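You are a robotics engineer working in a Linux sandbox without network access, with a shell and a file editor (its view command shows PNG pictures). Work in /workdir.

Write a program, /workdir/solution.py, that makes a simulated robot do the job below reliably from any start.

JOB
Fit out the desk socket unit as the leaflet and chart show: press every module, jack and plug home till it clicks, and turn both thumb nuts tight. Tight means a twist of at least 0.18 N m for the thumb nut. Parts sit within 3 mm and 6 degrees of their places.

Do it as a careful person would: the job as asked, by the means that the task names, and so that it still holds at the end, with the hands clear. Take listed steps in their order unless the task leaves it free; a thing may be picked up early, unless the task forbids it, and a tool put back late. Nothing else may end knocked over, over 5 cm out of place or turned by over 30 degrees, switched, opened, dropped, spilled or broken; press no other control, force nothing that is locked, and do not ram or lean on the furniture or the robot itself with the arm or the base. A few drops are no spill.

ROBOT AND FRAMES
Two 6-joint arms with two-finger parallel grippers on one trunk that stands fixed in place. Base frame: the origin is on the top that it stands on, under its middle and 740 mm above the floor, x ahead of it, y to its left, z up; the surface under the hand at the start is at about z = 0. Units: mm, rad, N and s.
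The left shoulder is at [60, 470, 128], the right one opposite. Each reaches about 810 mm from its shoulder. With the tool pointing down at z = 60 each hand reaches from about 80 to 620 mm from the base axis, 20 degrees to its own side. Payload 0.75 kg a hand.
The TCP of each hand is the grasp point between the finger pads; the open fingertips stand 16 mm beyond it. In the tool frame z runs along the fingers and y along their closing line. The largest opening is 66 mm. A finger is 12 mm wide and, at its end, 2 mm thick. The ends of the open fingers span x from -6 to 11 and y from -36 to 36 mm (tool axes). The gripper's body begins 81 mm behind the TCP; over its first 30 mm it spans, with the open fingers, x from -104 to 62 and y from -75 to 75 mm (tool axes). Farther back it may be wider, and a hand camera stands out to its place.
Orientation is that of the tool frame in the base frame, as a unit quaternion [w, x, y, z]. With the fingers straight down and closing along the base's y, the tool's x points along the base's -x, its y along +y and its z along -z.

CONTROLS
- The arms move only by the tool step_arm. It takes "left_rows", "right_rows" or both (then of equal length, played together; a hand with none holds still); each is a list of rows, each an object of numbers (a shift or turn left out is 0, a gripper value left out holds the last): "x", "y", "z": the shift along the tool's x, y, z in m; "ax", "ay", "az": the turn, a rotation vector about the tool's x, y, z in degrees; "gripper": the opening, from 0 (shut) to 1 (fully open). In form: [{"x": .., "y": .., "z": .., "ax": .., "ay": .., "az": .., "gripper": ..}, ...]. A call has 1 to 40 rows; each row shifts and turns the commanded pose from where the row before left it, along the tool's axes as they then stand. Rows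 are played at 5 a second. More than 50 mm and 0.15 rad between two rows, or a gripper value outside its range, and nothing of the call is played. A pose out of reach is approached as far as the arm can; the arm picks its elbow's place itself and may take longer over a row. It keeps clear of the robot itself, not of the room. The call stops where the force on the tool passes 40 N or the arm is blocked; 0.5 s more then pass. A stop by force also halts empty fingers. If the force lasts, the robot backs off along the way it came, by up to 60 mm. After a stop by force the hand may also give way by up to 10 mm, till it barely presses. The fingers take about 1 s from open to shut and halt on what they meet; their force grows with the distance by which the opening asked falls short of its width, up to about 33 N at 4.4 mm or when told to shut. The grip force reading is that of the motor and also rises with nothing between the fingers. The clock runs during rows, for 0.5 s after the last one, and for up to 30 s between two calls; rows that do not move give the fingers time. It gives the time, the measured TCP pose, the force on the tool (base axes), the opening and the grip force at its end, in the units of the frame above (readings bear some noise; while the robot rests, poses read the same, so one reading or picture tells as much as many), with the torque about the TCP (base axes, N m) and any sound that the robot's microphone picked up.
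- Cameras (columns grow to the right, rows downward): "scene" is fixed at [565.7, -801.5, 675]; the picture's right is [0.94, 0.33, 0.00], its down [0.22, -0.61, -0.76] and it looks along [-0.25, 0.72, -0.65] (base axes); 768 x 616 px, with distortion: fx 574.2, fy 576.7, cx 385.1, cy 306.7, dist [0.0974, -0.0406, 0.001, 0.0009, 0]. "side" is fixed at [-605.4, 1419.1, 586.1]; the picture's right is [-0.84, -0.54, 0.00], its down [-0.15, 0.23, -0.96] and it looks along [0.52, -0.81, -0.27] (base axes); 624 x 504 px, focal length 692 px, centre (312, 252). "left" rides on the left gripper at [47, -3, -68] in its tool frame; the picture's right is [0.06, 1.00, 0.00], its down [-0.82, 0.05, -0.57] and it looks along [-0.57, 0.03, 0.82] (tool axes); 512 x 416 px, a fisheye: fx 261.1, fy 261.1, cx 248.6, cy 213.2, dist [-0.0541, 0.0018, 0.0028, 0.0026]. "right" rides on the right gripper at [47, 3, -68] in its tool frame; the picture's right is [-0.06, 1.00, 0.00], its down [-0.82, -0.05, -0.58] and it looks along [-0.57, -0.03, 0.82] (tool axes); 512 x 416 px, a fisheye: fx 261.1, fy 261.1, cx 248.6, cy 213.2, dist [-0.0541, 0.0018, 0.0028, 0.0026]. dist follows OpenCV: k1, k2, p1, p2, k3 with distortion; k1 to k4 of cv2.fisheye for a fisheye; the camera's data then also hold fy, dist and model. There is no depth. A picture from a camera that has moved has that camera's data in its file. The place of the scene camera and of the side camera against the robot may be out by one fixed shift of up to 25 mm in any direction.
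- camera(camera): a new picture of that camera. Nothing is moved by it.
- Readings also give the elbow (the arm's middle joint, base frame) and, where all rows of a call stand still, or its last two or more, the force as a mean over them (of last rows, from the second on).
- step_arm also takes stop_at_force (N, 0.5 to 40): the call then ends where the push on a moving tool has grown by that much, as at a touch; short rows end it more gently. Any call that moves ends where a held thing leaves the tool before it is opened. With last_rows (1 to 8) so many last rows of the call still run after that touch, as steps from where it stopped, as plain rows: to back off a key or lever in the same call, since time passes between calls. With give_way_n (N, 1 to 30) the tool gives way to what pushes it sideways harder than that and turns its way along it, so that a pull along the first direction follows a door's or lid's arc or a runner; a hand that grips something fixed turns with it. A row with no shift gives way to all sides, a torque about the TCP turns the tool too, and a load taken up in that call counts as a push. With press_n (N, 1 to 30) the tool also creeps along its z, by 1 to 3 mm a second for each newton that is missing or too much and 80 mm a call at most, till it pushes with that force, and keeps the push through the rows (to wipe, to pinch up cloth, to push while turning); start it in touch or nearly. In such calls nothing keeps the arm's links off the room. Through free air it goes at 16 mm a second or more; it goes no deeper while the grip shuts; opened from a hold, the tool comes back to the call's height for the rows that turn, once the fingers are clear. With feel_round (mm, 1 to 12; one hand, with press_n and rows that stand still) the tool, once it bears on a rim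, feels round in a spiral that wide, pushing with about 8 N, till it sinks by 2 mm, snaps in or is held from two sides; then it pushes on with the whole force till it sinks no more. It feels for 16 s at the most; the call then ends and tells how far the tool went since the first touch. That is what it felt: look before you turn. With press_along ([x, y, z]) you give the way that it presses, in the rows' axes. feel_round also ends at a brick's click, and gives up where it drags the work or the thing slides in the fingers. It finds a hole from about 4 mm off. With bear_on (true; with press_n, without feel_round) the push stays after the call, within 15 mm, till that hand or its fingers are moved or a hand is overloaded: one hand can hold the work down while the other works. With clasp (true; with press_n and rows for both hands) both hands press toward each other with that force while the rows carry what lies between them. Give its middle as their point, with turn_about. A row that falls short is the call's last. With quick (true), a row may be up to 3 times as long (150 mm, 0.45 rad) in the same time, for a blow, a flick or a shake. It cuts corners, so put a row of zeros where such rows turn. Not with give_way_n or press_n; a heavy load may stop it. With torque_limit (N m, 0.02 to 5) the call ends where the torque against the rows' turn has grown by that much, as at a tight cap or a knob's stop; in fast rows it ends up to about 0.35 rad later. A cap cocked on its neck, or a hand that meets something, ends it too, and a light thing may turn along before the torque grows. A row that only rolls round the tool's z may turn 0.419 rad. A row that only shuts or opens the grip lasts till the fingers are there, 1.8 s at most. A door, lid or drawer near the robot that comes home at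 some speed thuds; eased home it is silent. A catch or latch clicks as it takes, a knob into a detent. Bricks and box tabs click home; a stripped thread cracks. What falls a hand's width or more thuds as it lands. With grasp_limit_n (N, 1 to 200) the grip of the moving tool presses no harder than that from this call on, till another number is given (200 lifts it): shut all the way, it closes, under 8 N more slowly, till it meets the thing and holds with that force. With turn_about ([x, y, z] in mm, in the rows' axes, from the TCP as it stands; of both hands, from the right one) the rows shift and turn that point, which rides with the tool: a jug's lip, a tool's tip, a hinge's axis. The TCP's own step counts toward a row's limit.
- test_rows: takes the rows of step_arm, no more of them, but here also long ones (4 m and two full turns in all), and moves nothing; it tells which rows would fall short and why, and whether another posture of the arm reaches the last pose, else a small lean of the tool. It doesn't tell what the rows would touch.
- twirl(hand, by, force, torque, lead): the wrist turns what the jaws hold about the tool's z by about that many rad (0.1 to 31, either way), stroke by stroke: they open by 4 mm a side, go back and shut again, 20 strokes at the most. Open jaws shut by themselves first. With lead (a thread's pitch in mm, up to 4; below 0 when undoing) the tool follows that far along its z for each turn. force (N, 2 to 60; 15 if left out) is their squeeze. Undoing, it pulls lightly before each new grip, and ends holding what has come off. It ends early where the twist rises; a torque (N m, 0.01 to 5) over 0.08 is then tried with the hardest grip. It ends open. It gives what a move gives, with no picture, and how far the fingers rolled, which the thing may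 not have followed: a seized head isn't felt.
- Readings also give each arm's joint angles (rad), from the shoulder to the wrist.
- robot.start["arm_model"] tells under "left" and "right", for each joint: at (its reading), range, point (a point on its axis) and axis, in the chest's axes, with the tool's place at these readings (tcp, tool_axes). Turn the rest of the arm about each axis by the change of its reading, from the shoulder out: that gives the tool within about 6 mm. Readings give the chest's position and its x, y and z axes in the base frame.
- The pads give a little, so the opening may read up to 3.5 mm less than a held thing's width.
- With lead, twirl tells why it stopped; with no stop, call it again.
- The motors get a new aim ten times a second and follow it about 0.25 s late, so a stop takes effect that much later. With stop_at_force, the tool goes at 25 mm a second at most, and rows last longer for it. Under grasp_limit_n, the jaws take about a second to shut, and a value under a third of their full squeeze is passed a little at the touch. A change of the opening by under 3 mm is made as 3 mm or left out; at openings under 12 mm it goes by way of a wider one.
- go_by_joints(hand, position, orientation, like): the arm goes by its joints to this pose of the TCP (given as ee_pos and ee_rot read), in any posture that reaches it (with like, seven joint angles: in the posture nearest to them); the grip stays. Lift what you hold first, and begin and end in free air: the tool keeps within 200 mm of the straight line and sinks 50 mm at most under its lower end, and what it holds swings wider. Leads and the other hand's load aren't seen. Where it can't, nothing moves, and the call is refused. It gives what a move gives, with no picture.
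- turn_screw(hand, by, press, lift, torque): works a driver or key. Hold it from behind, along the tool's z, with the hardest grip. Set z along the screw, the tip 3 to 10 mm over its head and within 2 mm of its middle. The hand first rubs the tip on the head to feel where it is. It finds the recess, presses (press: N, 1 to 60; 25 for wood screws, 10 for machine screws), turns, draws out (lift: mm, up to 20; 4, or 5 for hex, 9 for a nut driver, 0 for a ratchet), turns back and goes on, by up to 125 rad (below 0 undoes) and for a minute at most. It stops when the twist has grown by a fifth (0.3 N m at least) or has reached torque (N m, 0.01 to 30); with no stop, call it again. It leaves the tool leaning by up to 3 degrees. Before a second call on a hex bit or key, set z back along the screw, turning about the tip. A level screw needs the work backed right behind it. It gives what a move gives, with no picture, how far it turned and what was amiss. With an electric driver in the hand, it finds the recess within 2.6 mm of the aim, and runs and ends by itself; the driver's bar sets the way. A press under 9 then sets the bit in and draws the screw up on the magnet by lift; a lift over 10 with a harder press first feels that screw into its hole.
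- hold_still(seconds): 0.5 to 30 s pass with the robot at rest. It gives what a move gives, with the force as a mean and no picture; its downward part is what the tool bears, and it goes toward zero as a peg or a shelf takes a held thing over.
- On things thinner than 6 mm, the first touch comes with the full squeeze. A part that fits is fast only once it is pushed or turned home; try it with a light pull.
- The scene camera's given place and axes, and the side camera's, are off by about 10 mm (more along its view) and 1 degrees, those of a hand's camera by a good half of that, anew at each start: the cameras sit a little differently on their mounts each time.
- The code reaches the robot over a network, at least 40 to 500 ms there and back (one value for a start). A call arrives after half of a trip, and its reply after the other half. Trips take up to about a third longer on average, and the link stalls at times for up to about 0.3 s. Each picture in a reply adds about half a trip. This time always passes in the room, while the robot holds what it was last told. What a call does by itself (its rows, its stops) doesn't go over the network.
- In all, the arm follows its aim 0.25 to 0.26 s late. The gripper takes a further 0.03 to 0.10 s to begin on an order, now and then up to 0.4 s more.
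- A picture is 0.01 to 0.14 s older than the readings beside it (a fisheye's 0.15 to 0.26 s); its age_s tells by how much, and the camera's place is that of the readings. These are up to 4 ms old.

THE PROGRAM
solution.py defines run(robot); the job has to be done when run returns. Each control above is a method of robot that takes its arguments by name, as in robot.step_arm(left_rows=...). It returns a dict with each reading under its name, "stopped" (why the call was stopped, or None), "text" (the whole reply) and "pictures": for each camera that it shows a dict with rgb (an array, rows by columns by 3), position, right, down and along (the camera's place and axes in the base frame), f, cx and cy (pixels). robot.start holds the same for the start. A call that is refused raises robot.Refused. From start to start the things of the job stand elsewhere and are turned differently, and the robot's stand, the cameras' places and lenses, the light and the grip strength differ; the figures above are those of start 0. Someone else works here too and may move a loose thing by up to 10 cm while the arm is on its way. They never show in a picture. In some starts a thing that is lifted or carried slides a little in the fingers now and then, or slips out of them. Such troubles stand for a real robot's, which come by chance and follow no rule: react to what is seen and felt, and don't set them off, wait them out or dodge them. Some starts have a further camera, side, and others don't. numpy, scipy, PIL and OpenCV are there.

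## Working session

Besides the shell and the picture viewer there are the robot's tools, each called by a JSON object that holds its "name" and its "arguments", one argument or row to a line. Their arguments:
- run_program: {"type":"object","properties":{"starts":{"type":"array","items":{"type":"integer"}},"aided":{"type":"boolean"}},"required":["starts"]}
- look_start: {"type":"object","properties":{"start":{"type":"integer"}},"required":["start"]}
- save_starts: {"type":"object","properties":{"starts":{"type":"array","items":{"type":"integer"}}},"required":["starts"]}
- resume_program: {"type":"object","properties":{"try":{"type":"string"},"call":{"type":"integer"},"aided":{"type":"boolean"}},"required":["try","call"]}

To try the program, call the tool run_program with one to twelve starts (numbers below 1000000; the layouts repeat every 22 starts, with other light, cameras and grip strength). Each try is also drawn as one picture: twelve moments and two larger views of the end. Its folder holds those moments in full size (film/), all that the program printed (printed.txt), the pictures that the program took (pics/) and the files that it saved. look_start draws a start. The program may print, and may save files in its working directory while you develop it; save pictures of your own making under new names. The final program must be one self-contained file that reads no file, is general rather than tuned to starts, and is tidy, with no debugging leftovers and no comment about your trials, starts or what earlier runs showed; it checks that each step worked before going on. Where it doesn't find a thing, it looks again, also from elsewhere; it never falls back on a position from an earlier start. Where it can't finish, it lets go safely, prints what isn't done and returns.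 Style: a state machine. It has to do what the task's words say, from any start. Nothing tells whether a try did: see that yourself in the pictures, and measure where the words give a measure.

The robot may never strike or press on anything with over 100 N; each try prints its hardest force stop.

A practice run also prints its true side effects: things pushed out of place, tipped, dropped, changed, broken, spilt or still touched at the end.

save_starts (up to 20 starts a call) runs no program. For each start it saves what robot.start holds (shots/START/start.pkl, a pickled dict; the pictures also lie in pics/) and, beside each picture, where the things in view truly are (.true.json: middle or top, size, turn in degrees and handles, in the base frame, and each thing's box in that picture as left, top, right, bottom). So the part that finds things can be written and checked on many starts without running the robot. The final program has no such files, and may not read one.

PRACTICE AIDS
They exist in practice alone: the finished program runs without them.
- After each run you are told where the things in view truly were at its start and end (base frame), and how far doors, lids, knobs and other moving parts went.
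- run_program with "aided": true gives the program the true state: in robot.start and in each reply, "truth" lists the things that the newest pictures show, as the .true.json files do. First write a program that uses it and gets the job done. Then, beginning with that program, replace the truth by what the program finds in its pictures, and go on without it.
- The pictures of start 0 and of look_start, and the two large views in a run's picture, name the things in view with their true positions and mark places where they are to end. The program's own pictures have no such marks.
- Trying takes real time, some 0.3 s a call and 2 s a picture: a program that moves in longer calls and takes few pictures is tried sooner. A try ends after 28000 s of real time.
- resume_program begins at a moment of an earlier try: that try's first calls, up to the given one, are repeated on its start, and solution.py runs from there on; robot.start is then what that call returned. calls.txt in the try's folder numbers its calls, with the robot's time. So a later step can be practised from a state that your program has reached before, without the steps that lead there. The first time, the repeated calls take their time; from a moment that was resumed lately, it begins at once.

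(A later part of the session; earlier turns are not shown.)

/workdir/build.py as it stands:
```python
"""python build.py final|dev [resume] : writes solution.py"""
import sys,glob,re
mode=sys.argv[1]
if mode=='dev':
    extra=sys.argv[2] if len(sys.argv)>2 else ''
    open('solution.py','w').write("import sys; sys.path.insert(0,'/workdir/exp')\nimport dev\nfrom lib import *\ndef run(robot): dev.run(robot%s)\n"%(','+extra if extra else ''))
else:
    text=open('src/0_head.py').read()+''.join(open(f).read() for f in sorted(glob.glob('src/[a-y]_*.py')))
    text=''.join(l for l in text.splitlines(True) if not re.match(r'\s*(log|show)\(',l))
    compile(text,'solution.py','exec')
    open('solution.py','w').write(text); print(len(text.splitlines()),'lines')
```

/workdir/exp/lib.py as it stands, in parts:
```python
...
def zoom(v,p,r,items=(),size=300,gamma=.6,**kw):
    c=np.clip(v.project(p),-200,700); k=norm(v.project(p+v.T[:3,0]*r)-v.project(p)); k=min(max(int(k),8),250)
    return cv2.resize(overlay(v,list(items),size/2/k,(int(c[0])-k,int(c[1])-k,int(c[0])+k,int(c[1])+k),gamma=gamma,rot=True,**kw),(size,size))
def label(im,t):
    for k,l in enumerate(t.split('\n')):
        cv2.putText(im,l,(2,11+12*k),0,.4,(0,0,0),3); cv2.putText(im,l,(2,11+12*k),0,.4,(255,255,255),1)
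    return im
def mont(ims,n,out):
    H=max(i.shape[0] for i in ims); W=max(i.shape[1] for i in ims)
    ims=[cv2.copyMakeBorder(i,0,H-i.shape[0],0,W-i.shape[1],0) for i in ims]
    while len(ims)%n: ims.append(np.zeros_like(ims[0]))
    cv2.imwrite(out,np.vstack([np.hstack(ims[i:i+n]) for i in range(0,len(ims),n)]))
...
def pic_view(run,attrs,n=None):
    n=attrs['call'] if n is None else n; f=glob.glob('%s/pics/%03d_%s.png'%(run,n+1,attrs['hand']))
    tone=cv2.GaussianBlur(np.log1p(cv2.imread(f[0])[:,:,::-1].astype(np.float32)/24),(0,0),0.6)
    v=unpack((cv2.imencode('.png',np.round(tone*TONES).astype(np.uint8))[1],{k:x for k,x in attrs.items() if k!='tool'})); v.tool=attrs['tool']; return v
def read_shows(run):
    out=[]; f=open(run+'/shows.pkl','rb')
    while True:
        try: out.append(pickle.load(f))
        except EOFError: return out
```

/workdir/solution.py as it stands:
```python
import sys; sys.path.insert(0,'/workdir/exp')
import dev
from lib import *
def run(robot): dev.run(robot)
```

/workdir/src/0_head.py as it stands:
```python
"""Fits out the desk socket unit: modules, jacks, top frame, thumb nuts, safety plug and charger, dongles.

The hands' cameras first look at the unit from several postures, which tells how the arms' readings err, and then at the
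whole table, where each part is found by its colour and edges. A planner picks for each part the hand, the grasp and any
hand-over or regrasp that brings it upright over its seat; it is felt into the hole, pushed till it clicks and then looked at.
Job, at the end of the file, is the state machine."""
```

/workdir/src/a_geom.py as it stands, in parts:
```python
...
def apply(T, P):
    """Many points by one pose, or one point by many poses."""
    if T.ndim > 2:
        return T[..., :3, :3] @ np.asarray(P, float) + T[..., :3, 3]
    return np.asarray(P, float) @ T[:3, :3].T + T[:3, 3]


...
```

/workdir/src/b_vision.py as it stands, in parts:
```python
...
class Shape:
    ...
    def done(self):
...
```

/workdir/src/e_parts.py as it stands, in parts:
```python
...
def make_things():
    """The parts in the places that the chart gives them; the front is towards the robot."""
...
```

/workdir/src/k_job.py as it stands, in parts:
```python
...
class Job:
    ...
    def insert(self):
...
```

View /workdir/runs/027_start0/film.png

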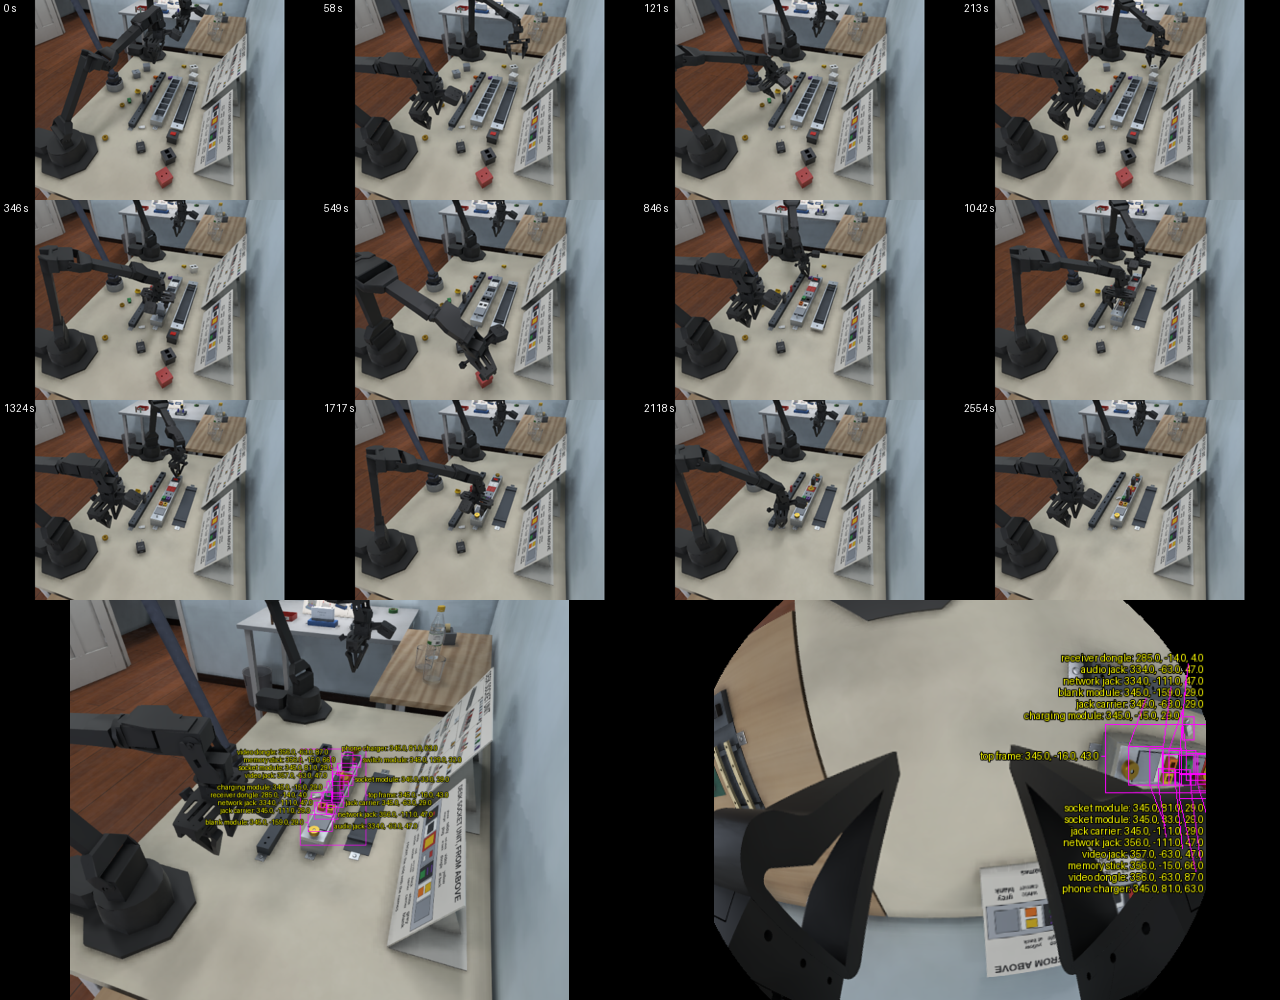

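```bash
cd /workdir/runs/027_start0; grep -v "  off " log.txt | awk '$1>=119 && $1<470' | grep -v -E "APPROACH|CHOOSE|DECIDE|lying|reached|TAKE " | sed 's/the \(left\|right\) tool went since the first touch://; s/stopped in row 3 (\(left\|right\) hand)://; s/, or is held from two sides//' | cut -c1-140
```

```text
120 314 20   shut 45.7 46.8 [0.5 2.5 -0.5]
122 317 21   load 0.86 [-0.4 -0.2 0.1] [0.1 -0.2 0.0] 45.7
122 317 21   next 0.5 right tilt 15
122 317 21 INSERT blank module
125 325 21   load 0.82 [0.7 -0.0 0.2] [0.0 0.9 0.1] 45.7
125 325 21   place 0.66 226 [-0.1 -0.1 0.1]
126 328 21   over [-0.7 -2.6 32.3] [-0.7 -0.7 0.0]
127 346 21     TEXT  [1.0, 0.9, -0.3]
127 346 21   felt [4.5 2.7 30.0] [-0.3 3.8 9.0]
128 346 21   load 0.82 [-0.3 0.1 -0.2] [-0.0 -0.4 -0.0] 45.7
131 352 21   load 0.83 [0.0 0.0 0.0] [-0.0 0.0 0.0] 45.7
131 352 21   place 0.65 224 [0.1 -0.1 0.0]
132 354 21   over [0.6 0.6 33.0] [-0.7 -0.7 0.0]
133 364 21     TEXT  [-2.6, -1.9, -30.5] | heard: snap |  it sank and bears again
133 364 21   felt [0.4 1.4 -0.6] [0.1 0.4 4.9]
135 369 21 INSPECT blank module
136 369 21   place 0.68 324 [0.2 -0.0 -0.3]
136 369 21   seated 0.69 0.78 [-0.4 0.0 0.7 0.0 0.4 -0.1]
137 372 21   pick 2.7 left site 38.5 46.8 open 62.8 tilt 30 [412.5 337.5 21.6]
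140 381 22   pick 2.4 left site 38.5 46.8 open 62.8 tilt 30 [412.4 337.5 21.7]
144 389 22   shut 46.1 46.8 [-0.3 0.6 0.5]
146 392 22   load 0.70 [-0.2 0.0 -0.1] [-0.1 -0.4 0.1] 46.1
146 392 22   next 1.9 left tilt 30
146 392 22 INSERT white carrier
149 402 22   load 0.79 [0.3 0.0 0.4] [0.1 0.8 -0.1] 46.1
149 402 22   place 0.70 264 [-0.0 0.1 0.5]
150 405 22   over [0.1 -0.2 39.0] [-0.4 0.9 0.0]
151 420 22     TEXT  [-0.4, 12.4, -15.4] |  it sank and bears again
151 420 22   felt [0.4 7.2 14.6] [-0.3 0.2 3.2]
152 423 22   push 16 58.1 [5.0 -10.6 6.3]
153 425 22   push 25 57.6 [6.0 -11.0 16.6]
156 428 22   load 0.61 [19.4 0.1 1.2] [-0.1 28.2 -0.0] 46.1
157 431 22 TROUBLE a pose is out of reach
157 431 22 RECOVER white carrier
160 436 22   load 0.58 [-0.0 0.1 0.0] [-0.2 -0.0 -0.2] 46.1
160 436 22   next 6.0 left tilt 2
160 436 22 SET_DOWN white carrier
160 436 22   down at [160.0 120.0 21.0] [0.0 0.0 1.0]
162 442 22   load 0.58 [-0.1 -0.1 -0.3] [0.0 -0.3 -0.0] 46.1
164 448 22   down [1.7 -0.3 0.2] [-0.3 0.5 0.6]
167 455 23   pick 2.9 left site 38.5 46.8 open 62.8 tilt 30 [161.6 119.8 21.0]
169 462 23   pick 2.4 left site 38.5 46.8 open 62.8 tilt 30 [161.4 119.4 20.8]
173 470 23   shut 45.7 46.8 [1.4 0.0 0.4]
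175 474 23   load 0.62 [-0.0 -0.1 -0.6] [0.2 -0.2 -0.0] 45.7
175 474 23   next 1.9 left tilt 30
175 474 23 INSERT white carrier
178 482 23   load 0.67 [0.3 -0.1 -0.1] [0.2 0.1 0.1] 45.7
178 482 23   place 0.60 130 [0.7 -0.0 0.7]
179 484 23   over [1.1 -0.0 31.1] [-0.4 0.9 0.0]
180 492 23     TEXT  [-1.2, 0.8, -29.2] | heard: snap |  it sank and bears again
180 492 23   felt [-0.3 -1.1 -0.0] [-0.8 0.0 0.1]
182 498 23 INSPECT white carrier
183 498 23   place 0.61 284 [0.5 0.6 0.7]
183 498 23   seated 0.74 0.72 [-0.0 -0.3 0.5 0.2 -0.0 0.1]
184 501 24   pick 0.2 right site 38.5 46.8 open 62.8 tilt 0 [457.8 -366.4 21.9]
187 509 24   pick 0.1 right site 38.5 46.8 open 62.8 tilt 0 [457.4 -366.3 21.8]
191 518 24   shut 45.7 46.8 [1.9 0.2 0.1]
193 521 24   load 0.67 [-0.0 -0.1 0.2] [0.1 -0.1 0.2] 45.7
193 521 24   next 0.0 right tilt 0
193 521 24 INSERT black carrier
196 527 24   load 0.64 [0.1 0.1 -0.1] [-0.1 0.1 -0.0] 45.7
196 527 24   place 0.63 285 [-0.2 0.4 0.3]
197 530 24   over [-0.6 -2.1 31.5] [-0.6 -0.8 0.0]
198 536 24     TEXT  [-0.1, 0.5, -2.0] | heard: snap |  it sank and bears again
198 536 24   felt [0.6 0.5 -0.9] [0.4 1.8 5.6]
200 541 24 INSPECT black carrier
201 541 24   place 0.70 407 [-0.3 0.4 0.1]
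201 541 24   seated 0.70 0.73 [0.1 -0.4 -0.2 -1.1 -0.1 0.1]
202 544 25   pick 0.8 right site 38.5 46.8 open 62.8 tilt 15 [469.7 -452.8 22.0]
204 549 25   pick 0.7 right site 38.5 46.8 open 62.8 tilt 15 [469.6 -452.1 21.6]
208 558 25   shut 46.1 46.8 [0.1 1.0 -0.2]
209 561 25     TEXT stopped in row 9 (right hand): the held thing left the tool
209 561 25 TROUBLE a move was cut short: stopped in row 9 (right hand): the held thing left the tool; the commanded pose is now the measured
209 561 25 RECOVER red socket
211 566 25 SEEK red socket
211 566 25 seek 0 ((red socket, 0.00, None))
213 569 25 seek 1 ((red socket, 0.00, None))
215 576 26 seek 2 ((red socket, 0.88, [437.0 -452.0 22.0]))
215 576 27   pick 1.0 right site 38.5 46.8 open 62.8 tilt 15 [437.3 -452.0 21.7]
217 583 27   pick 0.7 right site 38.5 46.8 open 62.8 tilt 14 [436.9 -452.1 21.6]
221 591 27   shut 46.1 46.8 [-0.7 -0.3 1.4]
223 594 27   load 0.66 [-1.2 -0.2 0.2] [0.2 -0.5 0.0] 46.1
223 594 27   next 0.5 right tilt 15
223 594 27 INSERT red socket
226 605 27   load 0.65 [0.0 -0.0 -0.1] [0.1 -0.4 -0.0] 46.1
226 605 27   place 0.73 152 [-0.2 0.4 0.2]
227 608 27   over [0.0 -1.9 30.2] [-0.5 -0.9 0.0]
228 614 27     TEXT  [-0.3, -0.1, -27.8] | heard: snap |  it sank and bears again
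228 614 27   felt [0.3 0.6 0.1] [-0.6 -0.6 2.1]
230 619 27 INSPECT red socket
231 619 27   place 0.70 402 [-0.1 0.4 0.4]
231 619 27   seated 0.87 0.75 [0.0 -0.1 -0.4 -0.3 -0.1 0.0]
232 623 28   pick 2.7 right site 38.5 46.8 open 62.8 tilt 30 [447.3 -265.1 24.5]
234 626 28   pick 2.5 right site 38.5 46.8 open 62.8 tilt 30 [447.0 -264.8 24.5]
238 635 28   shut 45.7 46.8 [1.1 0.7 -0.9]
240 638 28   load 0.80 [-2.9 -0.2 1.7] [0.2 -2.7 0.1] 45.7
240 638 28   next 2.1 right tilt 33
240 638 28 INSERT switch
243 649 28   load 0.76 [-0.2 -0.1 0.1] [0.1 -0.1 0.1] 45.7
243 649 28   place 0.59 303 [0.0 -0.4 0.1]
244 652 28   over [1.9 0.0 32.1] [-0.4 -0.9 0.0]
245 664 28     TEXT  [-1.9, -1.1, -31.3] | heard: snap |  it sank and bears again
245 664 28   felt [0.1 3.3 -0.2] [-1.9 0.2 -0.4]
247 669 28 INSPECT switch
248 669 28   place 0.56 410 [-0.0 -0.1 0.7]
248 669 28   seated 0.78 0.78 [-0.0 -0.4 -0.8 -1.2 0.1 -0.1]
249 673 29   pick 5.9 right site 6.5 15.6 open 31.6 tilt 6 [144.2 -93.0 8.7]
251 677 30   pick 5.8 right site 6.5 15.6 open 31.6 tilt 5 [143.9 -93.2 8.8]
255 686 30   shut 14.8 15.6 [0.0 -0.6 0.6]
257 689 30   load 0.85 [0.2 0.0 0.2] [0.1 -0.1 -0.4] 14.8
257 689 30   next 4.3 right tilt 90
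257 689 30 HAND_OVER green jack
257 689 30   meet [323.5 -59.2 135.4] site 24.3 20.7 V 105
259 694 30   load 0.70 [-0.1 -0.0 0.2] [0.2 0.5 0.1] 14.8
263 703 30   offered 0.52 [-0.6 0.4 0.2 -0.2 -0.2 -0.3]
265 709 30   shut 20.2 20.7 [-0.1 0.4 -0.2]
268 714 30   load 0.62 [0.2 0.1 0.1] [0.0 0.9 -0.1] 20.2
269 720 30   next 1.6 left tilt 14
269 720 30 INSERT green jack
273 734 30   load 0.51 [-0.0 -0.0 0.1] [0.0 0.2 -0.0] 20.2
273 734 30   place 0.70 371 [-0.0 -0.5 0.6]
273 734 30   host 0.50 82 [-0.0 -0.4 0.4]
274 736 30   over [1.1 0.2 23.5] [-0.5 0.9 0.0]
275 748 30     TEXT  [-0.6, 0.8, -1.1] | heard: snap |  it sank and bears again
275 748 30   felt [0.3 -0.6 0.2] [2.1 -5.3 6.4]
277 753 30 INSPECT green jack
278 753 31   place 0.70 388 [-0.1 -0.4 0.4]
278 753 31   host 0.62 96 [-0.0 -0.6 0.2]
278 753 31   seated 0.80 0.61 [-0.1 0.0 -0.8 -0.1 -0.4 0.3]
279 756 31   pick 3.6 left site 6.5 15.6 open 31.6 tilt 6 [197.7 176.8 8.5]
281 760 32   pick 3.5 left site 6.5 15.6 open 31.6 tilt 6 [197.1 176.9 8.7]
285 769 32   shut 14.8 15.6 [0.2 1.0 -0.9]
287 772 32   load 0.69 [0.2 -0.1 -0.1] [0.0 -1.0 -0.1] 14.8
287 772 32   next 3.3 left tilt 91
287 772 32 HAND_OVER orange jack
287 772 32   meet [331.3 52.3 130.0] site 24.3 20.7 V 91
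290 784 32   load 0.54 [-0.1 -0.0 0.6] [0.2 1.6 -0.0] 14.8
294 792 32   offered 0.55 [0.6 0.5 -0.3 -0.2 0.1 -0.1]
296 798 32   shut 20.2 20.7 [1.3 4.2 1.2]
299 803 32   load 0.51 [-0.2 0.1 -0.9] [-0.4 -0.5 0.2] 20.2
300 808 32   next 0.5 right tilt 1
300 808 32 INSERT orange jack
303 815 33   load 0.67 [0.2 -0.0 0.2] [-0.1 0.6 -0.1] 20.2
303 815 33   place 0.65 347 [-0.5 -0.0 0.4]
303 815 33   host 0.73 91 [-0.6 0.0 0.5]
304 818 33   over [-0.6 -1.3 18.5] [-0.6 -0.8 0.0]
305 823 33     TEXT  [-1.0, -0.5, -17.1] | heard: snap |  it sank and bears again
305 823 33   felt [0.3 -0.1 -0.1] [-1.4 -1.5 0.9]
307 828 33 INSPECT orange jack
308 828 33   place 0.61 348 [-0.3 0.1 0.2]
308 828 33   host 0.75 90 [-0.6 0.2 0.4]
308 828 33   seated 0.82 0.65 [0.5 -0.4 0.7 -0.6 0.1 0.0]
309 831 34   pick 3.6 left site 6.5 15.6 open 31.6 tilt 21 [291.2 200.0 8.9]
312 843 34   pick 3.5 left site 6.5 15.6 open 31.6 tilt 21 [290.7 200.5 9.0]
316 852 34   shut 14.8 15.6 [-0.6 0.4 -0.7]
318 855 35   load 0.72 [0.3 -0.0 0.3] [0.1 0.4 0.1] 14.8
318 855 35   next 3.2 left tilt 105
318 855 35 HAND_OVER purple jack
318 855 35   meet [321.0 -34.5 140.3] site 24.3 20.7 V 105
320 860 35   load 0.78 [0.0 0.0 0.0] [0.1 -0.1 -0.1] 14.8
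324 868 35   offered 0.67 [0.6 -0.4 1.2 -0.2 0.0 -0.2]
326 873 35   shut 19.8 20.7 [0.4 0.5 -0.1]
329 879 35   load 0.59 [0.2 -0.0 0.7] [-0.1 0.9 -0.2] 19.8
330 884 35   next 0.1 right tilt 1
330 884 35 INSERT purple jack
333 891 35   load 0.60 [0.3 -0.0 -0.8] [-0.1 -0.2 0.1] 19.8
333 891 35   place 0.63 343 [0.2 0.2 0.8]
333 891 35   host 0.64 66 [0.0 0.3 0.6]
334 894 35   over [-0.1 -0.4 17.7] [-0.6 -0.8 0.0]
335 899 35     TEXT  [-0.5, -0.8, -16.6] | heard: snap |  it sank and bears again
335 899 35   felt [0.2 0.7 1.1] [-0.3 -0.4 -0.3]
337 904 35 INSPECT purple jack
338 904 35   place 0.64 343 [0.3 0.0 0.9]
338 904 35   host 0.66 67 [-0.0 0.1 0.8]
338 904 35   seated 0.89 0.77 [0.0 0.0 1.0 0.0 0.0 0.1]
339 908 37   pick 4.1 left site 6.5 15.6 open 31.6 tilt 6 [336.4 374.9 8.8]
342 916 37   pick 4.0 left site 6.5 15.6 open 31.6 tilt 6 [336.2 375.3 8.8]
346 924 37   shut 14.8 15.6 [-1.1 0.3 0.3]
348 927 37   load 0.76 [-0.4 -0.2 -0.0] [0.1 0.5 -0.1] 14.8
348 927 37   next 4.0 left tilt 91
348 927 37 HAND_OVER yellow jack
348 927 37   meet [321.5 -35.4 135.7] site 24.3 20.7 V 106
350 932 37   load 0.77 [0.0 0.1 -0.3] [-0.0 0.5 0.0] 14.8
354 941 37   offered 0.53 [-0.0 -0.0 1.0 0.1 0.1 0.0]
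356 947 37   shut 20.2 20.7 [-0.7 -1.7 -0.2]
359 952 38   load 0.60 [1.0 -0.2 0.1] [-0.1 1.8 0.0] 20.2
360 957 38   next 0.7 right tilt 13
360 957 38 INSERT yellow jack
363 969 38   load 0.63 [-0.4 -0.1 0.5] [-0.2 0.3 0.2] 20.2
363 969 38   place 0.65 306 [-0.4 -0.0 0.2]
363 969 38   host 0.64 40 [-0.5 -0.1 0.2]
364 972 38   over [-0.0 -0.2 19.5] [-0.6 -0.8 0.0]
365 978 38     TEXT  [-1.6, -0.6, -17.0] | heard: snap |  it sank and bears again
365 978 38   felt [0.5 0.3 -0.8] [-1.1 0.2 0.9]
367 983 38 INSPECT yellow jack
368 983 38   place 0.69 328 [-0.4 0.1 0.2]
368 983 38   host 0.79 57 [-0.3 0.1 0.3]
368 983 38   seated 0.86 0.75 [0.0 -0.1 2.1 0.2 0.0 -0.1]
369 986 38 PRESS yellow jack
371 988 38   place 0.72 297 [-0.3 0.1 0.3]
371 988 38   host 0.72 86 [-0.2 0.1 0.3]
371 988 38   seated 0.82 0.65 [-0.0 -0.0 0.1 0.1 -0.3 0.0]
373 994 38   push 10 62.3 [2.1 2.8 11.9]
374 997 38   push 18 62.2 [1.9 1.8 18.9]
378 1005 38 INSPECT yellow jack
379 1005 38   place 0.70 311 [-0.4 -0.1 0.5]
379 1005 38   host 0.75 115 [-0.3 -0.1 0.6]
379 1005 38   seated 0.79 0.56 [-0.2 -0.0 -0.6 -0.1 -0.2 0.4]
380 1008 38 TAKE_FRAME top frame
382 1012 39   frame 0.65 162.5 [-0.2 -0.1 -0.1 -0.2 0.0 -0.2]
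384 1018 39   frame 0.68 -162.5 [-0.2 0.6 0.1 0.1 0.1 -0.0]
386 1024 39 SET_FRAME top frame
389 1031 39   place 0.68 181 [0.2 -0.3 -0.4]
389 1031 39   frame 0.48 [-0.6 2.0 37.1]
390 1031 39   place 0.68 230 [-0.0 0.6 -0.0]
390 1031 39   frame 0.53 [-0.4 1.6 38.7]
392 1042 39     TEXT  [-0.4, 1.0, -12.3] |  it sank and bears again
392 1042 39   felt [1.3 -1.0 10.3] [0.9 -0.3 26.7]
393 1052 39     TEXT  [-2.1, -0.2, -22.9] |  it sank and bears again
393 1052 39   felt [1.3 -1.2 9.4] [-1.0 -0.9 0.3]
394 1060 39     TEXT  [0.2, -0.3, -4.2] |  it sank and bears again
394 1060 39   felt [1.3 -1.1 -0.9] [0.1 -1.3 -0.8]
395 1064 39   pressed [1.3 -1.1 -1.2] [0.2 -1.2 -0.9]
399 1071 39   place 0.63 211 [-0.1 -0.8 -0.5]
401 1075 39   place 0.62 227 [0.2 0.1 0.8]
402 1078 39   frame heights (-0.67, -1.65)
402 1078 40   pick 4.0 right site 8.5 24.7 open 40.7 tilt 15 [123.7 -138.3 7.7]
405 1087 40   pick 3.7 right site 8.5 24.7 open 40.7 tilt 15 [123.4 -138.6 7.9]
409 1096 40   shut 24.8 24.7 [-0.1 0.4 -0.5]
411 1099 40   load 0.77 [-0.7 -0.1 1.1] [-0.1 -1.4 0.0] 24.8
411 1099 40   next 3.3 right tilt 14
411 1099 40 SET_DOWN left thumb nut
411 1099 40   down at [280.0 0.0 6.9] [0.0 0.0 1.0]
413 1103 40   load 0.68 [-0.9 -0.1 1.1] [0.2 -1.3 -0.0] 24.8
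415 1109 40   down [-1.2 2.0 0.1] [0.1 -0.4 3.7]
418 1117 41   pick 0.1 left site 8.5 24.7 open 40.7 tilt 0 [278.8 2.0 6.9]
421 1128 41   pick 0.5 left site 8.5 24.7 open 40.7 tilt 0 [281.8 2.3 7.1]
426 1145 41   shut 24.5 24.7 [-0.5 1.8 -1.0]
428 1148 41   load 0.59 [-0.4 -0.2 -0.3] [0.1 -0.8 0.0] 24.5
428 1148 41   next 0.0 left tilt 1
428 1148 41 INSERT left thumb nut
431 1155 41   load 0.57 [-0.5 0.3 0.5] [-0.3 -0.7 -0.0] 24.5
431 1155 41   place 0.48 241 [0.6 -0.8 0.8]
432 1158 41   over [-0.0 1.5 9.3] [-0.7 0.7 0.0]
433 1165 41     TEXT  [-2.8, 1.0, -8.3] |  it sank and bears again
433 1165 41   felt [-0.8 -0.1 -1.5] [0.5 0.4 5.1]
434 1165 42   load 0.67 [0.5 0.0 -0.8] [-0.1 0.1 -0.0] 24.5
436 1171 42 INSPECT left thumb nut
437 1171 42   place 0.44 350 [0.7 -0.8 0.3]
437 1171 42   seated 0.81 0.62 [-0.2 0.3 -0.2 -0.9 -0.7 0.1]
438 1174 42 TIGHTEN left thumb nut
440 1176 42   place 0.48 338 [0.8 -1.0 -0.6]
440 1176 42   seated 0.83 0.65 [-0.5 0.3 0.6 -1.4 -1.0 0.1]
443 1247 42     TEXT fingers rolled: 10.821 | strokes: 4
443 1247 42   twirled 65.9 -2.6 [-3.0 -1.6 24.8]
446 1252 42   place 0.48 390 [0.4 -0.4 -0.9]
446 1252 42   seated 0.78 0.55 [-0.6 -0.0 -0.8 -0.3 -0.1 -0.1]
446 1252 42 TIGHTEN left thumb nut
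448 1255 42   place 0.48 367 [0.3 -0.7 -1.1]
448 1255 42   seated 0.81 0.62 [-0.7 0.5 -1.1 -0.2 -0.1 -0.0]
451 1324 42     TEXT fingers rolled: 16.057 | strokes: 6
451 1324 42   twirled 39.2 -2.6 [0.4 -0.4 18.7]
454 1329 42   place 0.49 385 [0.3 -0.6 -1.1]
454 1329 42   seated 0.76 0.50 [-0.6 0.1 -3.7 -0.4 -0.3 0.0]
454 1329 42 TIGHTEN left thumb nut
456 1332 43   place 0.49 359 [0.1 -0.9 -1.1]
456 1332 43   seated 0.84 0.69 [0.0 0.5 -2.5 -0.0 -0.7 0.1]
459 1400 43     TEXT fingers rolled: 12.252 | strokes: 6 | stopped: the twist at the wrist rose to the torque asked for
459 1400 43   twirled 38.2 -1.7 [0.7 0.9 16.8]
462 1404 43   place 0.48 315 [0.9 -1.1 -0.7]
462 1404 43   seated 0.78 0.52 [0.1 1.0 -3.5 -0.8 -0.9 -0.1]
462 1404 43 TIGHTEN left thumb nut
464 1407 43   place 0.49 321 [0.5 -1.0 0.1]
464 1407 43   seated 0.78 0.53 [-0.0 0.5 -4.9 -1.2 -0.1 0.0]
467 1450 43     TEXT fingers rolled: 2.112 | strokes: 4 | stopped: it turns too hard, or the strokes slip, at about 0.21 N m
467 1450 43   twirled 38.9 -1.1 [6.1 19.3 16.5]
```

```bash
cd /workdir/runs/027_start0; grep -v "  off " log.txt | awk '$1>=468' | grep -v -E "APPROACH|CHOOSE|DECIDE|reached|TAKE |place 0|host 0" | sed 's/the \(left\|right\) tool went since the first touch://; s/stopped in row 3 (\(left\|right\) hand)://; s/, or is held from two sides//' | cut -c1-130 | awk '{$2="";$3="";print}' | head -260
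```

```text
470   seated 0.78 0.55 [-0.5 0.7 -5.5 -0.2 0.2 -0.0]
470   TIGHTEN left thumb nut
472   seated 0.80 0.58 [-0.9 0.9 -4.6 -0.9 -0.8 -0.0]
475   TEXT fingers rolled: 2.915 | strokes: 4 | stopped: the twist at the wrist rose to the torque asked for
475   twirled 39.2 -0.7 [-0.2 3.6 16.5]
478   seated 0.84 0.65 [-1.0 0.8 -4.8 -1.0 -0.6 -0.0]
478   pick 1.9 right site 8.5 24.7 open 40.7 tilt 15 [159.1 -359.0 7.6]
481   lying 0.85 0.77 [-0.3 -0.6 2.2 -0.9 -1.3 0.0]
481   pick 1.7 right site 8.5 24.7 open 40.7 tilt 15 [158.7 -359.5 9.7]
483   lying 0.87 0.77 [-0.1 0.3 -0.0 -0.0 0.1 -3.9]
485   shut 24.8 24.7 [-0.7 -0.1 -0.2]
487   load 0.69 [0.5 -0.1 0.1] [-0.0 -0.3 0.0] 24.8
487   next 0.5 right tilt 15
487   INSERT right thumb nut
490   load 0.59 [0.2 0.2 -0.2] [0.0 0.4 0.0] 24.8
491   over [-0.6 -0.2 7.4] [-0.7 -0.7 0.0]
492   TEXT [-0.7, -0.7, -1.5]
492   felt [-1.3 0.2 1.7] [4.0 2.4 3.8]
493   load 0.64 [0.6 0.1 -1.5] [-0.0 1.4 -0.0] 24.8
496   load 0.61 [-0.1 -0.0 0.1] [-0.1 -0.2 -0.0] 24.8
497   over [0.5 1.1 9.4] [-0.7 -0.7 0.0]
498   TEXT [-1.0, -1.0, -7.7] | it sank and bears again
498   felt [-0.1 0.9 1.4] [-1.6 -1.1 2.5]
499   load 0.66 [-2.3 -0.2 2.4] [-0.0 -4.2 -0.0] 24.8
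501   INSPECT right thumb nut
502   seated 0.89 0.79 [-0.9 0.1 3.5 -0.1 -0.8 0.0]
503   TIGHTEN right thumb nut
505   seated 0.83 0.67 [-0.3 0.3 -0.0 -0.4 -0.4 -0.0]
508   TEXT fingers rolled: 16.93 | strokes: 6
508   twirled 39.6 2.5 [-0.0 0.9 21.7]
511   seated 0.87 0.75 [-0.5 -0.4 -2.2 -1.1 -0.0 -0.1]
511   TIGHTEN right thumb nut
513   seated 0.87 0.78 [-0.5 -0.3 -2.0 -0.9 0.3 0.0]
516   TEXT fingers rolled: 15.882 | strokes: 6
516   twirled 38.5 2.6 [0.2 2.8 18.8]
519   seated 0.81 0.61 [-0.5 -0.4 -4.7 -0.8 0.2 0.0]
519   TIGHTEN right thumb nut
521   seated 0.88 0.77 [-0.5 -0.3 -4.6 -0.9 0.1 0.0]
524   TEXT stopped: the arm was blocked (hand on something outside) | fingers rolled: 7.732 | strokes: 4
524   twirled 39.2 1.3 [-12.2 -2.9 16.3]
526   TEXT heard: pop | stopped in row 5 (right hand): the force on the tool passed its limit at 42 N (the readings are
526   TROUBLE a move was cut short: stopped in row 5 (right hand): the force on the tool passed its limit at 42 N (the readi
526   RECOVER right thumb nut
528   PRESS blank module
530   seated 0.79 0.83 [0.0 -0.1 0.1 0.1 -0.0 -0.2]
532   push 10 52.1 [1.6 1.9 9.6]
533   TEXT heard: snap
533   push 18 51.1 [1.5 1.7 15.0]
537   INSPECT blank module
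538   seated 0.68 0.76 [0.2 -0.0 -0.5 0.0 0.0 -0.0]
539   TIGHTEN right thumb nut
541   seated 0.83 0.63 [0.1 0.1 -6.4 -0.2 -0.9 -0.1]
544   TEXT fingers rolled: 2.286 | strokes: 4 | stopped: the twist at the wrist rose to the torque asked for
544   twirled 65.2 0.1 [-2.2 -8.8 16.2]
547   seated 0.79 0.54 [-0.5 0.1 -5.5 -0.0 0.4 0.1]
547   pick 1.0 right site 28.5 5.8 open 21.8 tilt 15 [158.9 -13.2 18.4]
549   lying 0.89 0.83 [0.1 0.5 -0.1 -0.2 0.0 -2.0]
549   pick 0.9 right site 28.5 5.8 open 21.8 tilt 15 [159.0 -12.6 18.3]
551   lying 0.87 0.80 [0.2 -0.2 0.2 -0.2 0.1 1.9]
553   shut 4.7 5.8 [-0.4 -0.8 -0.3]
555   load 0.89 [0.5 -0.1 -0.4] [0.1 0.1 0.1] 4.7
555   next 0.5 right tilt 15
555   INSERT safety plug
558   load 0.86 [0.4 -0.0 -0.5] [0.0 0.3 0.0] 4.7
559   over [-1.3 -1.0 20.2] [-0.5 -0.9 0.0]
560   TEXT [0.3, 0.2, -8.3] | it sank and bears again
560   felt [0.3 1.2 5.0] [0.7 -0.2 1.4]
561   push 16 61.3 [4.8 8.2 10.5]
562   push 25 59.9 [3.7 9.4 14.3]
565   load 0.84 [-0.0 0.1 -0.5] [-0.1 -0.1 -0.1] 4.7
567   INSPECT safety plug
568   seated 0.87 0.77 [0.3 -0.1 5.3 0.2 -0.2 -0.0]
569   PRESS safety plug
572   seated 0.87 0.75 [-0.3 -0.1 5.3 0.4 -0.8 -0.1]
574   push 10 72.4 [-0.8 1.3 4.9]
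575   TEXT heard: snap
575   push 18 68.9 [-1.4 1.2 14.0]
579   INSPECT safety plug
580   seated 0.89 0.78 [-0.5 -0.2 2.3 0.0 -0.3 0.1]
581   PRESS safety plug
583   seated 0.87 0.74 [-0.5 -0.4 2.4 -0.3 -0.7 -0.0]
585   push 10 69.1 [-0.6 2.5 6.2]
586   push 18 68.8 [1.7 -2.7 19.3]
590   INSPECT safety plug
591   seated 0.87 0.73 [-0.5 -0.1 2.1 0.4 -0.1 0.0]
592   pick 3.5 right site 29.0 35.8 open 51.8 tilt 15 [326.3 -347.9 11.8]
595   lying 0.83 0.70 [0.9 -0.7 -1.5 -0.0 -0.2 -0.9]
595   pick 3.3 right site 29.0 35.8 open 51.8 tilt 15 [326.7 -348.9 10.4]
597   lying 0.83 0.66 [-0.2 -0.5 0.1 -0.5 -0.1 0.2]
599   shut 34.9 35.8 [0.1 -0.5 -0.4]
601   load 0.66 [0.6 -0.4 -0.3] [0.1 -0.2 -0.4] 34.9
601   next 3.1 right tilt 105
601   HAND_OVER charger
601   meet [308.9 -86.6 132.9] site 51.0 35.8 V 105
603   load 0.64 [-12.0 -0.0 -8.8] [0.8 46.2 -0.3] 34.9
604   TEXT stopped in row 30 (left hand): the force on the tool passed its limit at 42 N (the readings are from after th
604   TROUBLE a move was cut short: stopped in row 30 (left hand): the force on the tool passed its limit at 42 N (the readi
604   RECOVER charger
606   load 0.67 [0.1 -0.1 -0.0] [0.1 -0.1 -0.4] 34.9
606   next 3.4 right tilt 151
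606   HAND_OVER charger
606   meet [317.1 15.0 138.1] site 51.0 35.8 V 151
609   load 0.70 [0.0 -0.1 -0.7] [-0.1 0.6 -0.1] 34.9
613   offered 0.51 [0.1 -0.7 -1.2 1.3 0.2 -0.7]
615   shut 35.3 35.8 [-0.4 -0.6 0.0]
618   load 0.62 [0.9 -1.0 5.1] [0.9 5.9 -0.2] 35.3
619   next 0.1 left tilt 6
619   INSERT charger
622   load 0.59 [0.2 -0.2 -0.3] [0.1 -0.5 -0.1] 35.3
623   over [-0.4 -0.4 21.7] [-0.6 0.8 0.0]
624   TEXT [2.6, 1.4, -15.8] | it sank and bears again
624   felt [2.4 -0.6 0.3] [-0.2 0.6 -0.3]
625   push 16 82.9 [2.2 -3.1 10.0]
626   push 25 82.7 [2.9 -2.8 14.0]
629   load 0.74 [1.2 0.7 -2.5] [-0.6 -0.4 0.0] 34.9
631   INSPECT charger
632   seated 0.73 0.75 [0.8 0.3 1.2 0.1 0.2 0.4]
633   PRESS charger
635   seated 0.82 0.82 [0.5 -0.0 0.0 -0.2 0.4 0.2]
637   push 10 98.7 [0.9 -2.2 14.7]
638   TEXT heard: snap
638   push 18 95.0 [0.2 -2.4 18.2]
642   INSPECT charger
643   seated 0.78 0.71 [0.2 0.5 -0.5 -0.4 -0.0 0.2]
644   pick 4.9 right site 14.0 15.8 open 31.8 tilt 0 [287.0 -244.5 4.0]
647   lying 0.79 0.62 [-0.5 -0.2 -0.0 0.0 -0.1 -0.4]
647   pick 4.8 right site 14.0 15.8 open 31.8 tilt 0 [286.5 -244.8 4.0]
649   lying 0.79 0.66 [0.5 -0.1 1.9 -5.1 2.9 -0.3]
651   shut 14.8 15.8 [0.2 1.3 1.4]
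653   load 0.60 [1.2 -0.2 -3.1] [-0.0 2.7 -0.2] 14.8
653   next 6.5 right tilt 93
653   HAND_OVER receiver
653   meet [320.7 34.7 129.1] site 26.0 15.8 V 108
655   load 0.55 [0.1 0.1 0.2] [-0.0 1.5 0.2] 14.8
659   offered 0.52 [0.5 2.0 2.4 0.1 0.1 0.1]
661   shut 14.8 15.8 [-0.4 -0.7 0.3]
664   load 0.75 [-5.6 0.1 5.0] [-0.1 -6.4 0.0] 14.8
665   next 1.0 left tilt 22
665   INSERT receiver
669   load 0.67 [-9.2 0.1 -1.3] [0.0 -18.4 -0.2] 14.8
670   over [-1.2 2.8 12.3] [-0.5 0.9 0.0]
671   TEXT [-2.5, -0.1, -2.3]
671   felt [-1.7 -1.5 -1.1] [-3.6 1.5 13.7]
672   push 16 56.5 [-3.5 -3.6 9.0]
673   push 25 19.1 [-1.5 1.1 6.8]
676   load 0.52 [11.7 0.0 0.6] [-0.0 9.4 0.0] 14.8
678   INSPECT receiver
679   seated 0.45 0.28 [-0.5 0.5 10.3 -0.1 0.0 -0.1]
680   PRESS receiver
682   seated 0.47 0.47 [-0.7 -0.8 1.1 1.0 -0.2 0.0]
684   push 10 64.9 [0.4 0.2 1.3]
685   push 18 51.3 [-0.8 1.5 7.5]
686   push 26 50.9 [1.5 -2.7 27.5]
687   push 32 50.9 [-0.9 0.1 31.3]
688   push 32 50.9 [0.3 0.2 31.3]
692   INSPECT receiver
693   seated 0.46 0.36 [0.4 0.3 10.8 -0.1 0.7 -0.1]
694   PRESS receiver
696   seated 0.53 0.47 [0.1 0.1 10.0 -0.6 -0.5 -0.1]
698   push 10 78.5 [-0.4 0.1 1.1]
699   push 18 59.1 [-0.2 0.4 1.1]
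700   push 26 51.2 [2.6 -5.6 21.0]
701   push 32 50.9 [2.3 -3.6 34.1]
702   push 32 50.9 [1.0 -2.5 34.8]
706   INSPECT receiver
707   seated 0.45 0.38 [0.5 0.1 4.9 -0.5 -0.1 -0.1]
708   PRESS receiver
710   seated 0.53 0.42 [0.4 -0.2 10.9 -0.0 -0.0 0.1]
712   push 10 79.2 [-0.2 0.6 0.1]
713   push 18 62.4 [-0.3 -0.2 0.3]
714   push 26 51.1 [1.2 -3.0 17.2]
715   push 32 50.8 [3.7 -7.0 32.5]
716   push 32 50.8 [4.2 -7.6 32.0]
720   INSPECT receiver
721   seated 0.45 0.35 [0.2 0.1 10.2 0.3 0.2 0.1]
722   pick 0.1 right site 26.0 15.8 open 31.8 tilt 0 [334.6 -11.3 65.7]
725   lying 0.46 0.48 [-0.3 0.6 -0.2 -0.1 -2.2 -0.0]
725   SEEK receiver
725   seek 0 ((receiver, 0.00, None))
727   seek 1 ((receiver, 0.00, None))
729   seek 2 ((receiver, 0.79, [285.0 -11.0 1.0]))
729   pick 0.4 right site 36.0 18 open 34 tilt 0 [235.4 7.4 39.6]
731   lying 0.74 0.64 [-4.7 0.4 -3.0 0.7 -0.7 -2.1]
731   pick 0.4 right site 36.0 18 open 34 tilt 1 [230.4 7.5 36.5]
733   lying 0.77 0.64 [2.9 -0.4 -2.2 -1.1 -6.3 1.0]
735   shut 16.9 18 [1.0 1.9 0.3]
737   load 0.69 [-2.5 -0.3 3.0] [0.2 -5.9 -0.0] 16.9
737   next 0.1 right tilt 6
737   INSERT memory stick
740   load 0.63 [0.0 0.1 -0.1] [-0.1 0.0 -0.0] 16.9
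741   over [-1.3 -1.5 9.7] [-0.5 -0.8 0.0]
742   TEXT [-0.4, 0.3, -1.1]
742   felt [-0.8 0.1 -0.9] [-4.6 -8.3 11.1]
743   push 16 77.2 [-1.4 -4.1 17.8]
744   push 25 71.4 [-7.1 -8.4 23.6]
747   load 0.50 [16.9 0.4 -6.3] [-0.2 19.2 0.1] 16.9
749   INSPECT memory stick
750   seated 0.28 0.15 [0.0 0.1 -12.9 -0.4 0.2 -0.0]
751   SEEK memory stick
751   seek 0 ((memory stick, 0.00, None))
753   seek 1 ((memory stick, 0.00, None))
755   seek 2 ((memory stick, 0.89, [341.0 -7.0 54.0]))
755   pick 0.9 right site 36.0 18 open 34 tilt 0 [341.0 -7.2 54.2]
757   lying 0.89 0.81 [0.7 0.2 0.0 -0.0 -0.0 0.1]
757   pick 0.8 right site 36.0 18 open 34 tilt 0 [341.8 -7.0 54.2]
759   lying 0.86 0.74 [-0.2 -0.2 0.2 -0.0 -0.2 -0.4]
761   shut 16.9 18 [-0.9 -0.6 0.2]
763   load 0.62 [0.0 -0.2 -0.0] [-0.0 -0.3 0.1] 16.9
763   next 0.1 right tilt 90
763   SET_DOWN memory stick
763   down at [320.0 -360.0 4.5] [-1.0 0.0 0.0]
765   load 0.74 [0.1 -0.0 -0.2] [-0.0 -0.2 -0.0] 16.9
767   down [0.3 -0.9 -0.4] [-0.2 -0.1 0.8]
770   pick 3.8 right site 17.0 18 open 34 tilt 0 [320.5 -360.8 4.4]
772   lying 0.88 0.84 [0.3 0.2 -0.7 1.7 -0.0 0.1]
772   pick 4.5 right site 17.0 18 open 34 tilt 2 [320.9 -360.5 3.2]
774   lying 0.91 0.87 [-0.2 0.0 -0.0 -0.1 -0.1 -0.0]
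776   shut 16.9 18 [-0.2 0.4 -0.3]
778   load 0.83 [-0.2 -0.3 -0.2] [0.0 1.1 0.0] 16.9
778   next 3.5 right tilt 89
778   HAND_OVER memory stick
778   meet [331.7 -53.3 157.5] site 36.0 18 V 104
780   load 0.74 [-1.8 0.1 -0.4] [0.0 -3.2 -0.0] 16.9
784   offered 0.62 [0.1 -0.7 1.1 0.7 0.1 0.2]
786   shut 16.9 18 [0.1 -1.0 -0.7]
789   load 0.72 [-0.5 -0.1 1.0] [0.1 -0.1 0.0] 16.9
790   next 0.5 left tilt 15
790   INSERT memory stick
793   load 0.65 [0.1 -0.0 0.1] [0.1 0.9 0.0] 16.9
794   over [-0.4 1.0 8.2] [-0.5 0.9 0.0]
795   TEXT [1.5, -1.2, -8.2] | heard: snap | it sank and bears again
795   felt [1.5 -0.4 -1.1] [0.5 -2.9 3.8]
797   INSPECT memory stick
798   seated 0.86 0.68 [0.4 -0.0 -0.9 0.2 0.0 -0.4]
799   pick 0.1 right site 27.0 28 open 44 tilt 0 [236.7 -92.1 49.8]
802   lying 0.71 0.66 [0.8 0.2 -1.8 0.7 0.1 2.7]
802   pick 0.1 right site 27.0 28 open 44 tilt 1 [237.5 -92.4 48.0]
804   lying 0.71 0.65 [0.1 -0.4 1.2 -0.1 -0.4 -0.0]
806   shut 26.6 28 [0.9 2.1 -0.4]
808   load 0.81 [0.3 -0.3 0.4] [0.1 1.1 0.2] 26.6
808   next 0.0 right tilt 1
808   INSERT video dongle
811   load 0.74 [0.3 -0.5 3.5] [0.3 0.9 0.2] 26.6
812   over [-0.2 -0.1 10.5] [-0.6 -0.8 0.0]
813   TEXT [-0.8, -2.0, -8.9] | heard: snap | it sank and bears again
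813   felt [-0.2 0.1 -1.4] [-0.6 -0.7 2.2]
815   INSPECT video dongle
816   seated 0.70 0.72 [0.3 -0.2 -0.4 -0.4 -1.1 0.6]
817   FINISH receiver
818   END
```

```bash
cd /workdir
cat > exp/sh.py <<'EOF'
"""python exp/sh.py RUN n1 n2 .. [r=60] [size=250] [cols=4] : zoomed fits (n or a-b ranges); tag=xx filters"""
import sys; sys.path.insert(0,'/workdir/exp')
from lib import *
run=glob.glob('/workdir/runs/%s'%sys.argv[1])[0]; o=dict(r=45,size=250,cols=4,tag='',ov=1,out='/workdir/v/a.png'); ns=[]
for a in sys.argv[2:]:
    if '=' in a: k,v=a.split('='); o[k]=type(o[k])(v)
    elif '-' in a: ns+=range(int(a.split('-')[0]),int(a.split('-')[1])+1)
    else: ns.append(int(a))
th={t.name:t for t in make_things()}; ims=[]
for s in read_shows(run):
    if s['n'] in ns and o['tag'] in s['tag']:
        v=pic_view(run,s['view'],s['n']-int(os.environ.get('SKIP',0))); sh=th[s['name']].shape
        ims.append(label(zoom(v,apply(s['T'],sh.middle if s['at'] is None else s['at']),o['r'],[(sh,s['T'])]*o['ov'],o['size']),'%d %s %s'%(s['n'],s['tag'],s['name'])))
mont(ims,o['cols'],o['out'])
EOF
python exp/sh.py 027_start0 149 156 601 603 649 653 655 659 664 669 676 679 737 740 747 750; grep -E "^(14[6-9]|15[0-7]|60[1-4]|66[0-9]) " runs/027_start0/log.txt | grep off
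```

```text
147 400 22    off l [-1.4 -0.5 -11.7]
148 402 22    off l [1.2 0.2 4.3]
150 405 22    off l [0.4 -0.6 7.0]
157 431 22    off l [0.1 -1.7 10.3]
602 2001 52    off r [2.7 -0.9 -1.4]
660 2144 56    off l [0.7 -1.4 -0.5]
663 2152 56    off r [0.2 0.6 -0.3]
665 2157 56    off r [-1.6 -2.4 -1.4]
667 2169 56    off l [1.7 -1.5 -1.0]
668 2171 56    off l [-0.2 -1.6 0.1]Traceback (most recent call last):
  File "/workdir/exp/sh.py", line 12, in <module>
    v=pic_view(run,s['view'],s['n']-int(os.environ.get('SKIP',0))); sh=th[s['name']].shape
  File "/workdir/exp/lib.py", line 55, in pic_view
    tone=cv2.GaussianBlur(np.log1p(cv2.imread(f[0])[:,:,::-1].astype(np.float32)/24),(0,0),0.6)
                                              ~^^^
IndexError: list index out of range
```

View /workdir/v/a.png

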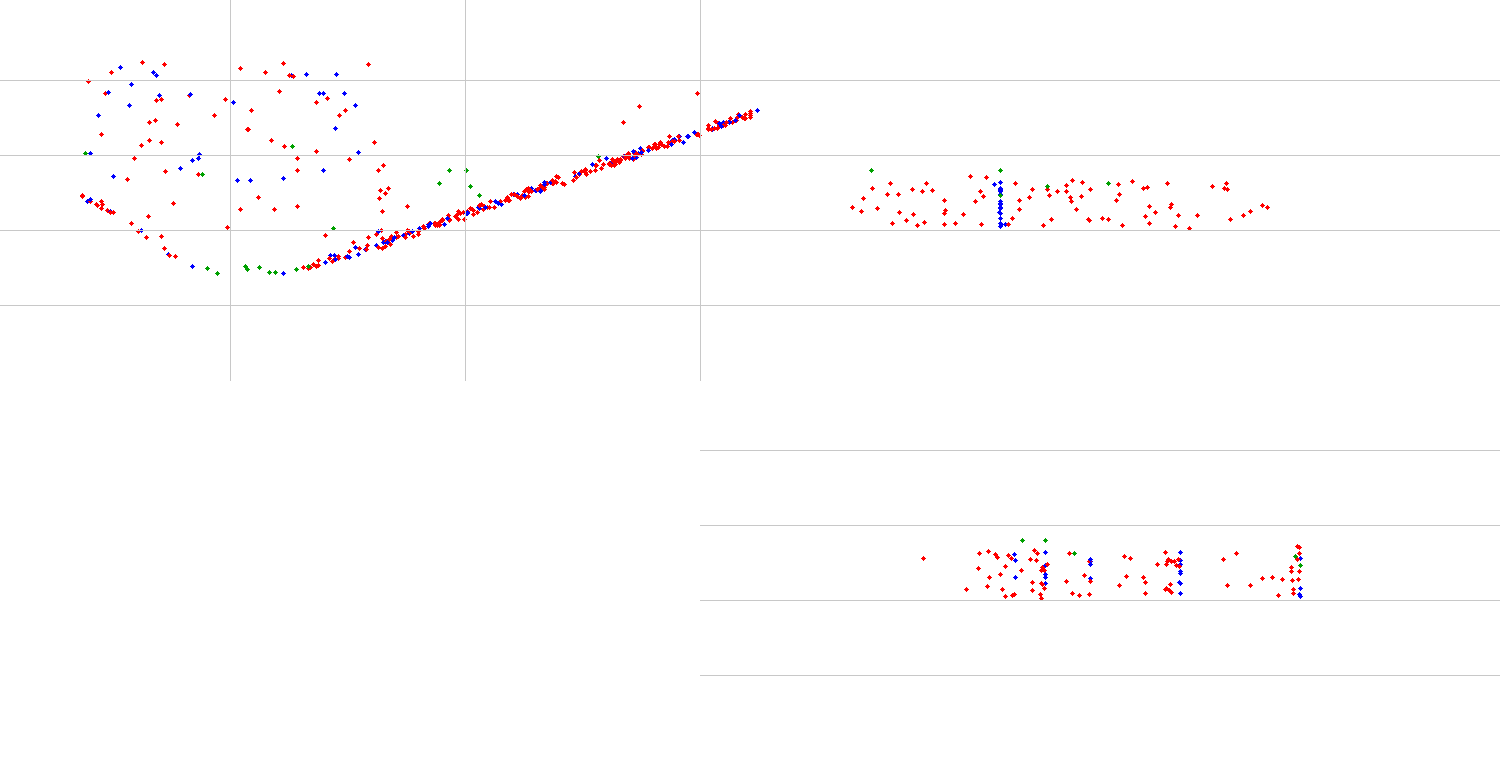

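```bash
cd /workdir/runs/027_start0; ls pics | wc -l; ls pics | grep png | head -8 | tr '\n' ' '; ls pics | grep png | tail -5| tr '\n' ' '; ls pics | grep -E "^(14|15|60).*png" | tr '\n' ' '; head -5 calls.txt; sed -n 146,151p calls.txt | cut -c1-100; du -sh .
```

```text
472
000_left.png 000_right.png 000_scene.png 000_side.png 004_left.png 007_left.png 010_left.png 013_left.png 869_right.png 871_right.png 875_right.png 878_right.png 883_right.png 146_right.png 148_right.png 153_right.png 156_right.png 601_right.png 608_right.png 1 4.3 s step_arm
2 7.3 s step_arm
3 7.8 s camera
4 15.2 s step_arm
5 15.7 s camera
146 392.7 s camera
147 400.0 s step_arm
148 401.9 s step_arm
149 402.4 s camera
150 405.0 s step_arm
151 420.3 s step_arm
183M	.
```

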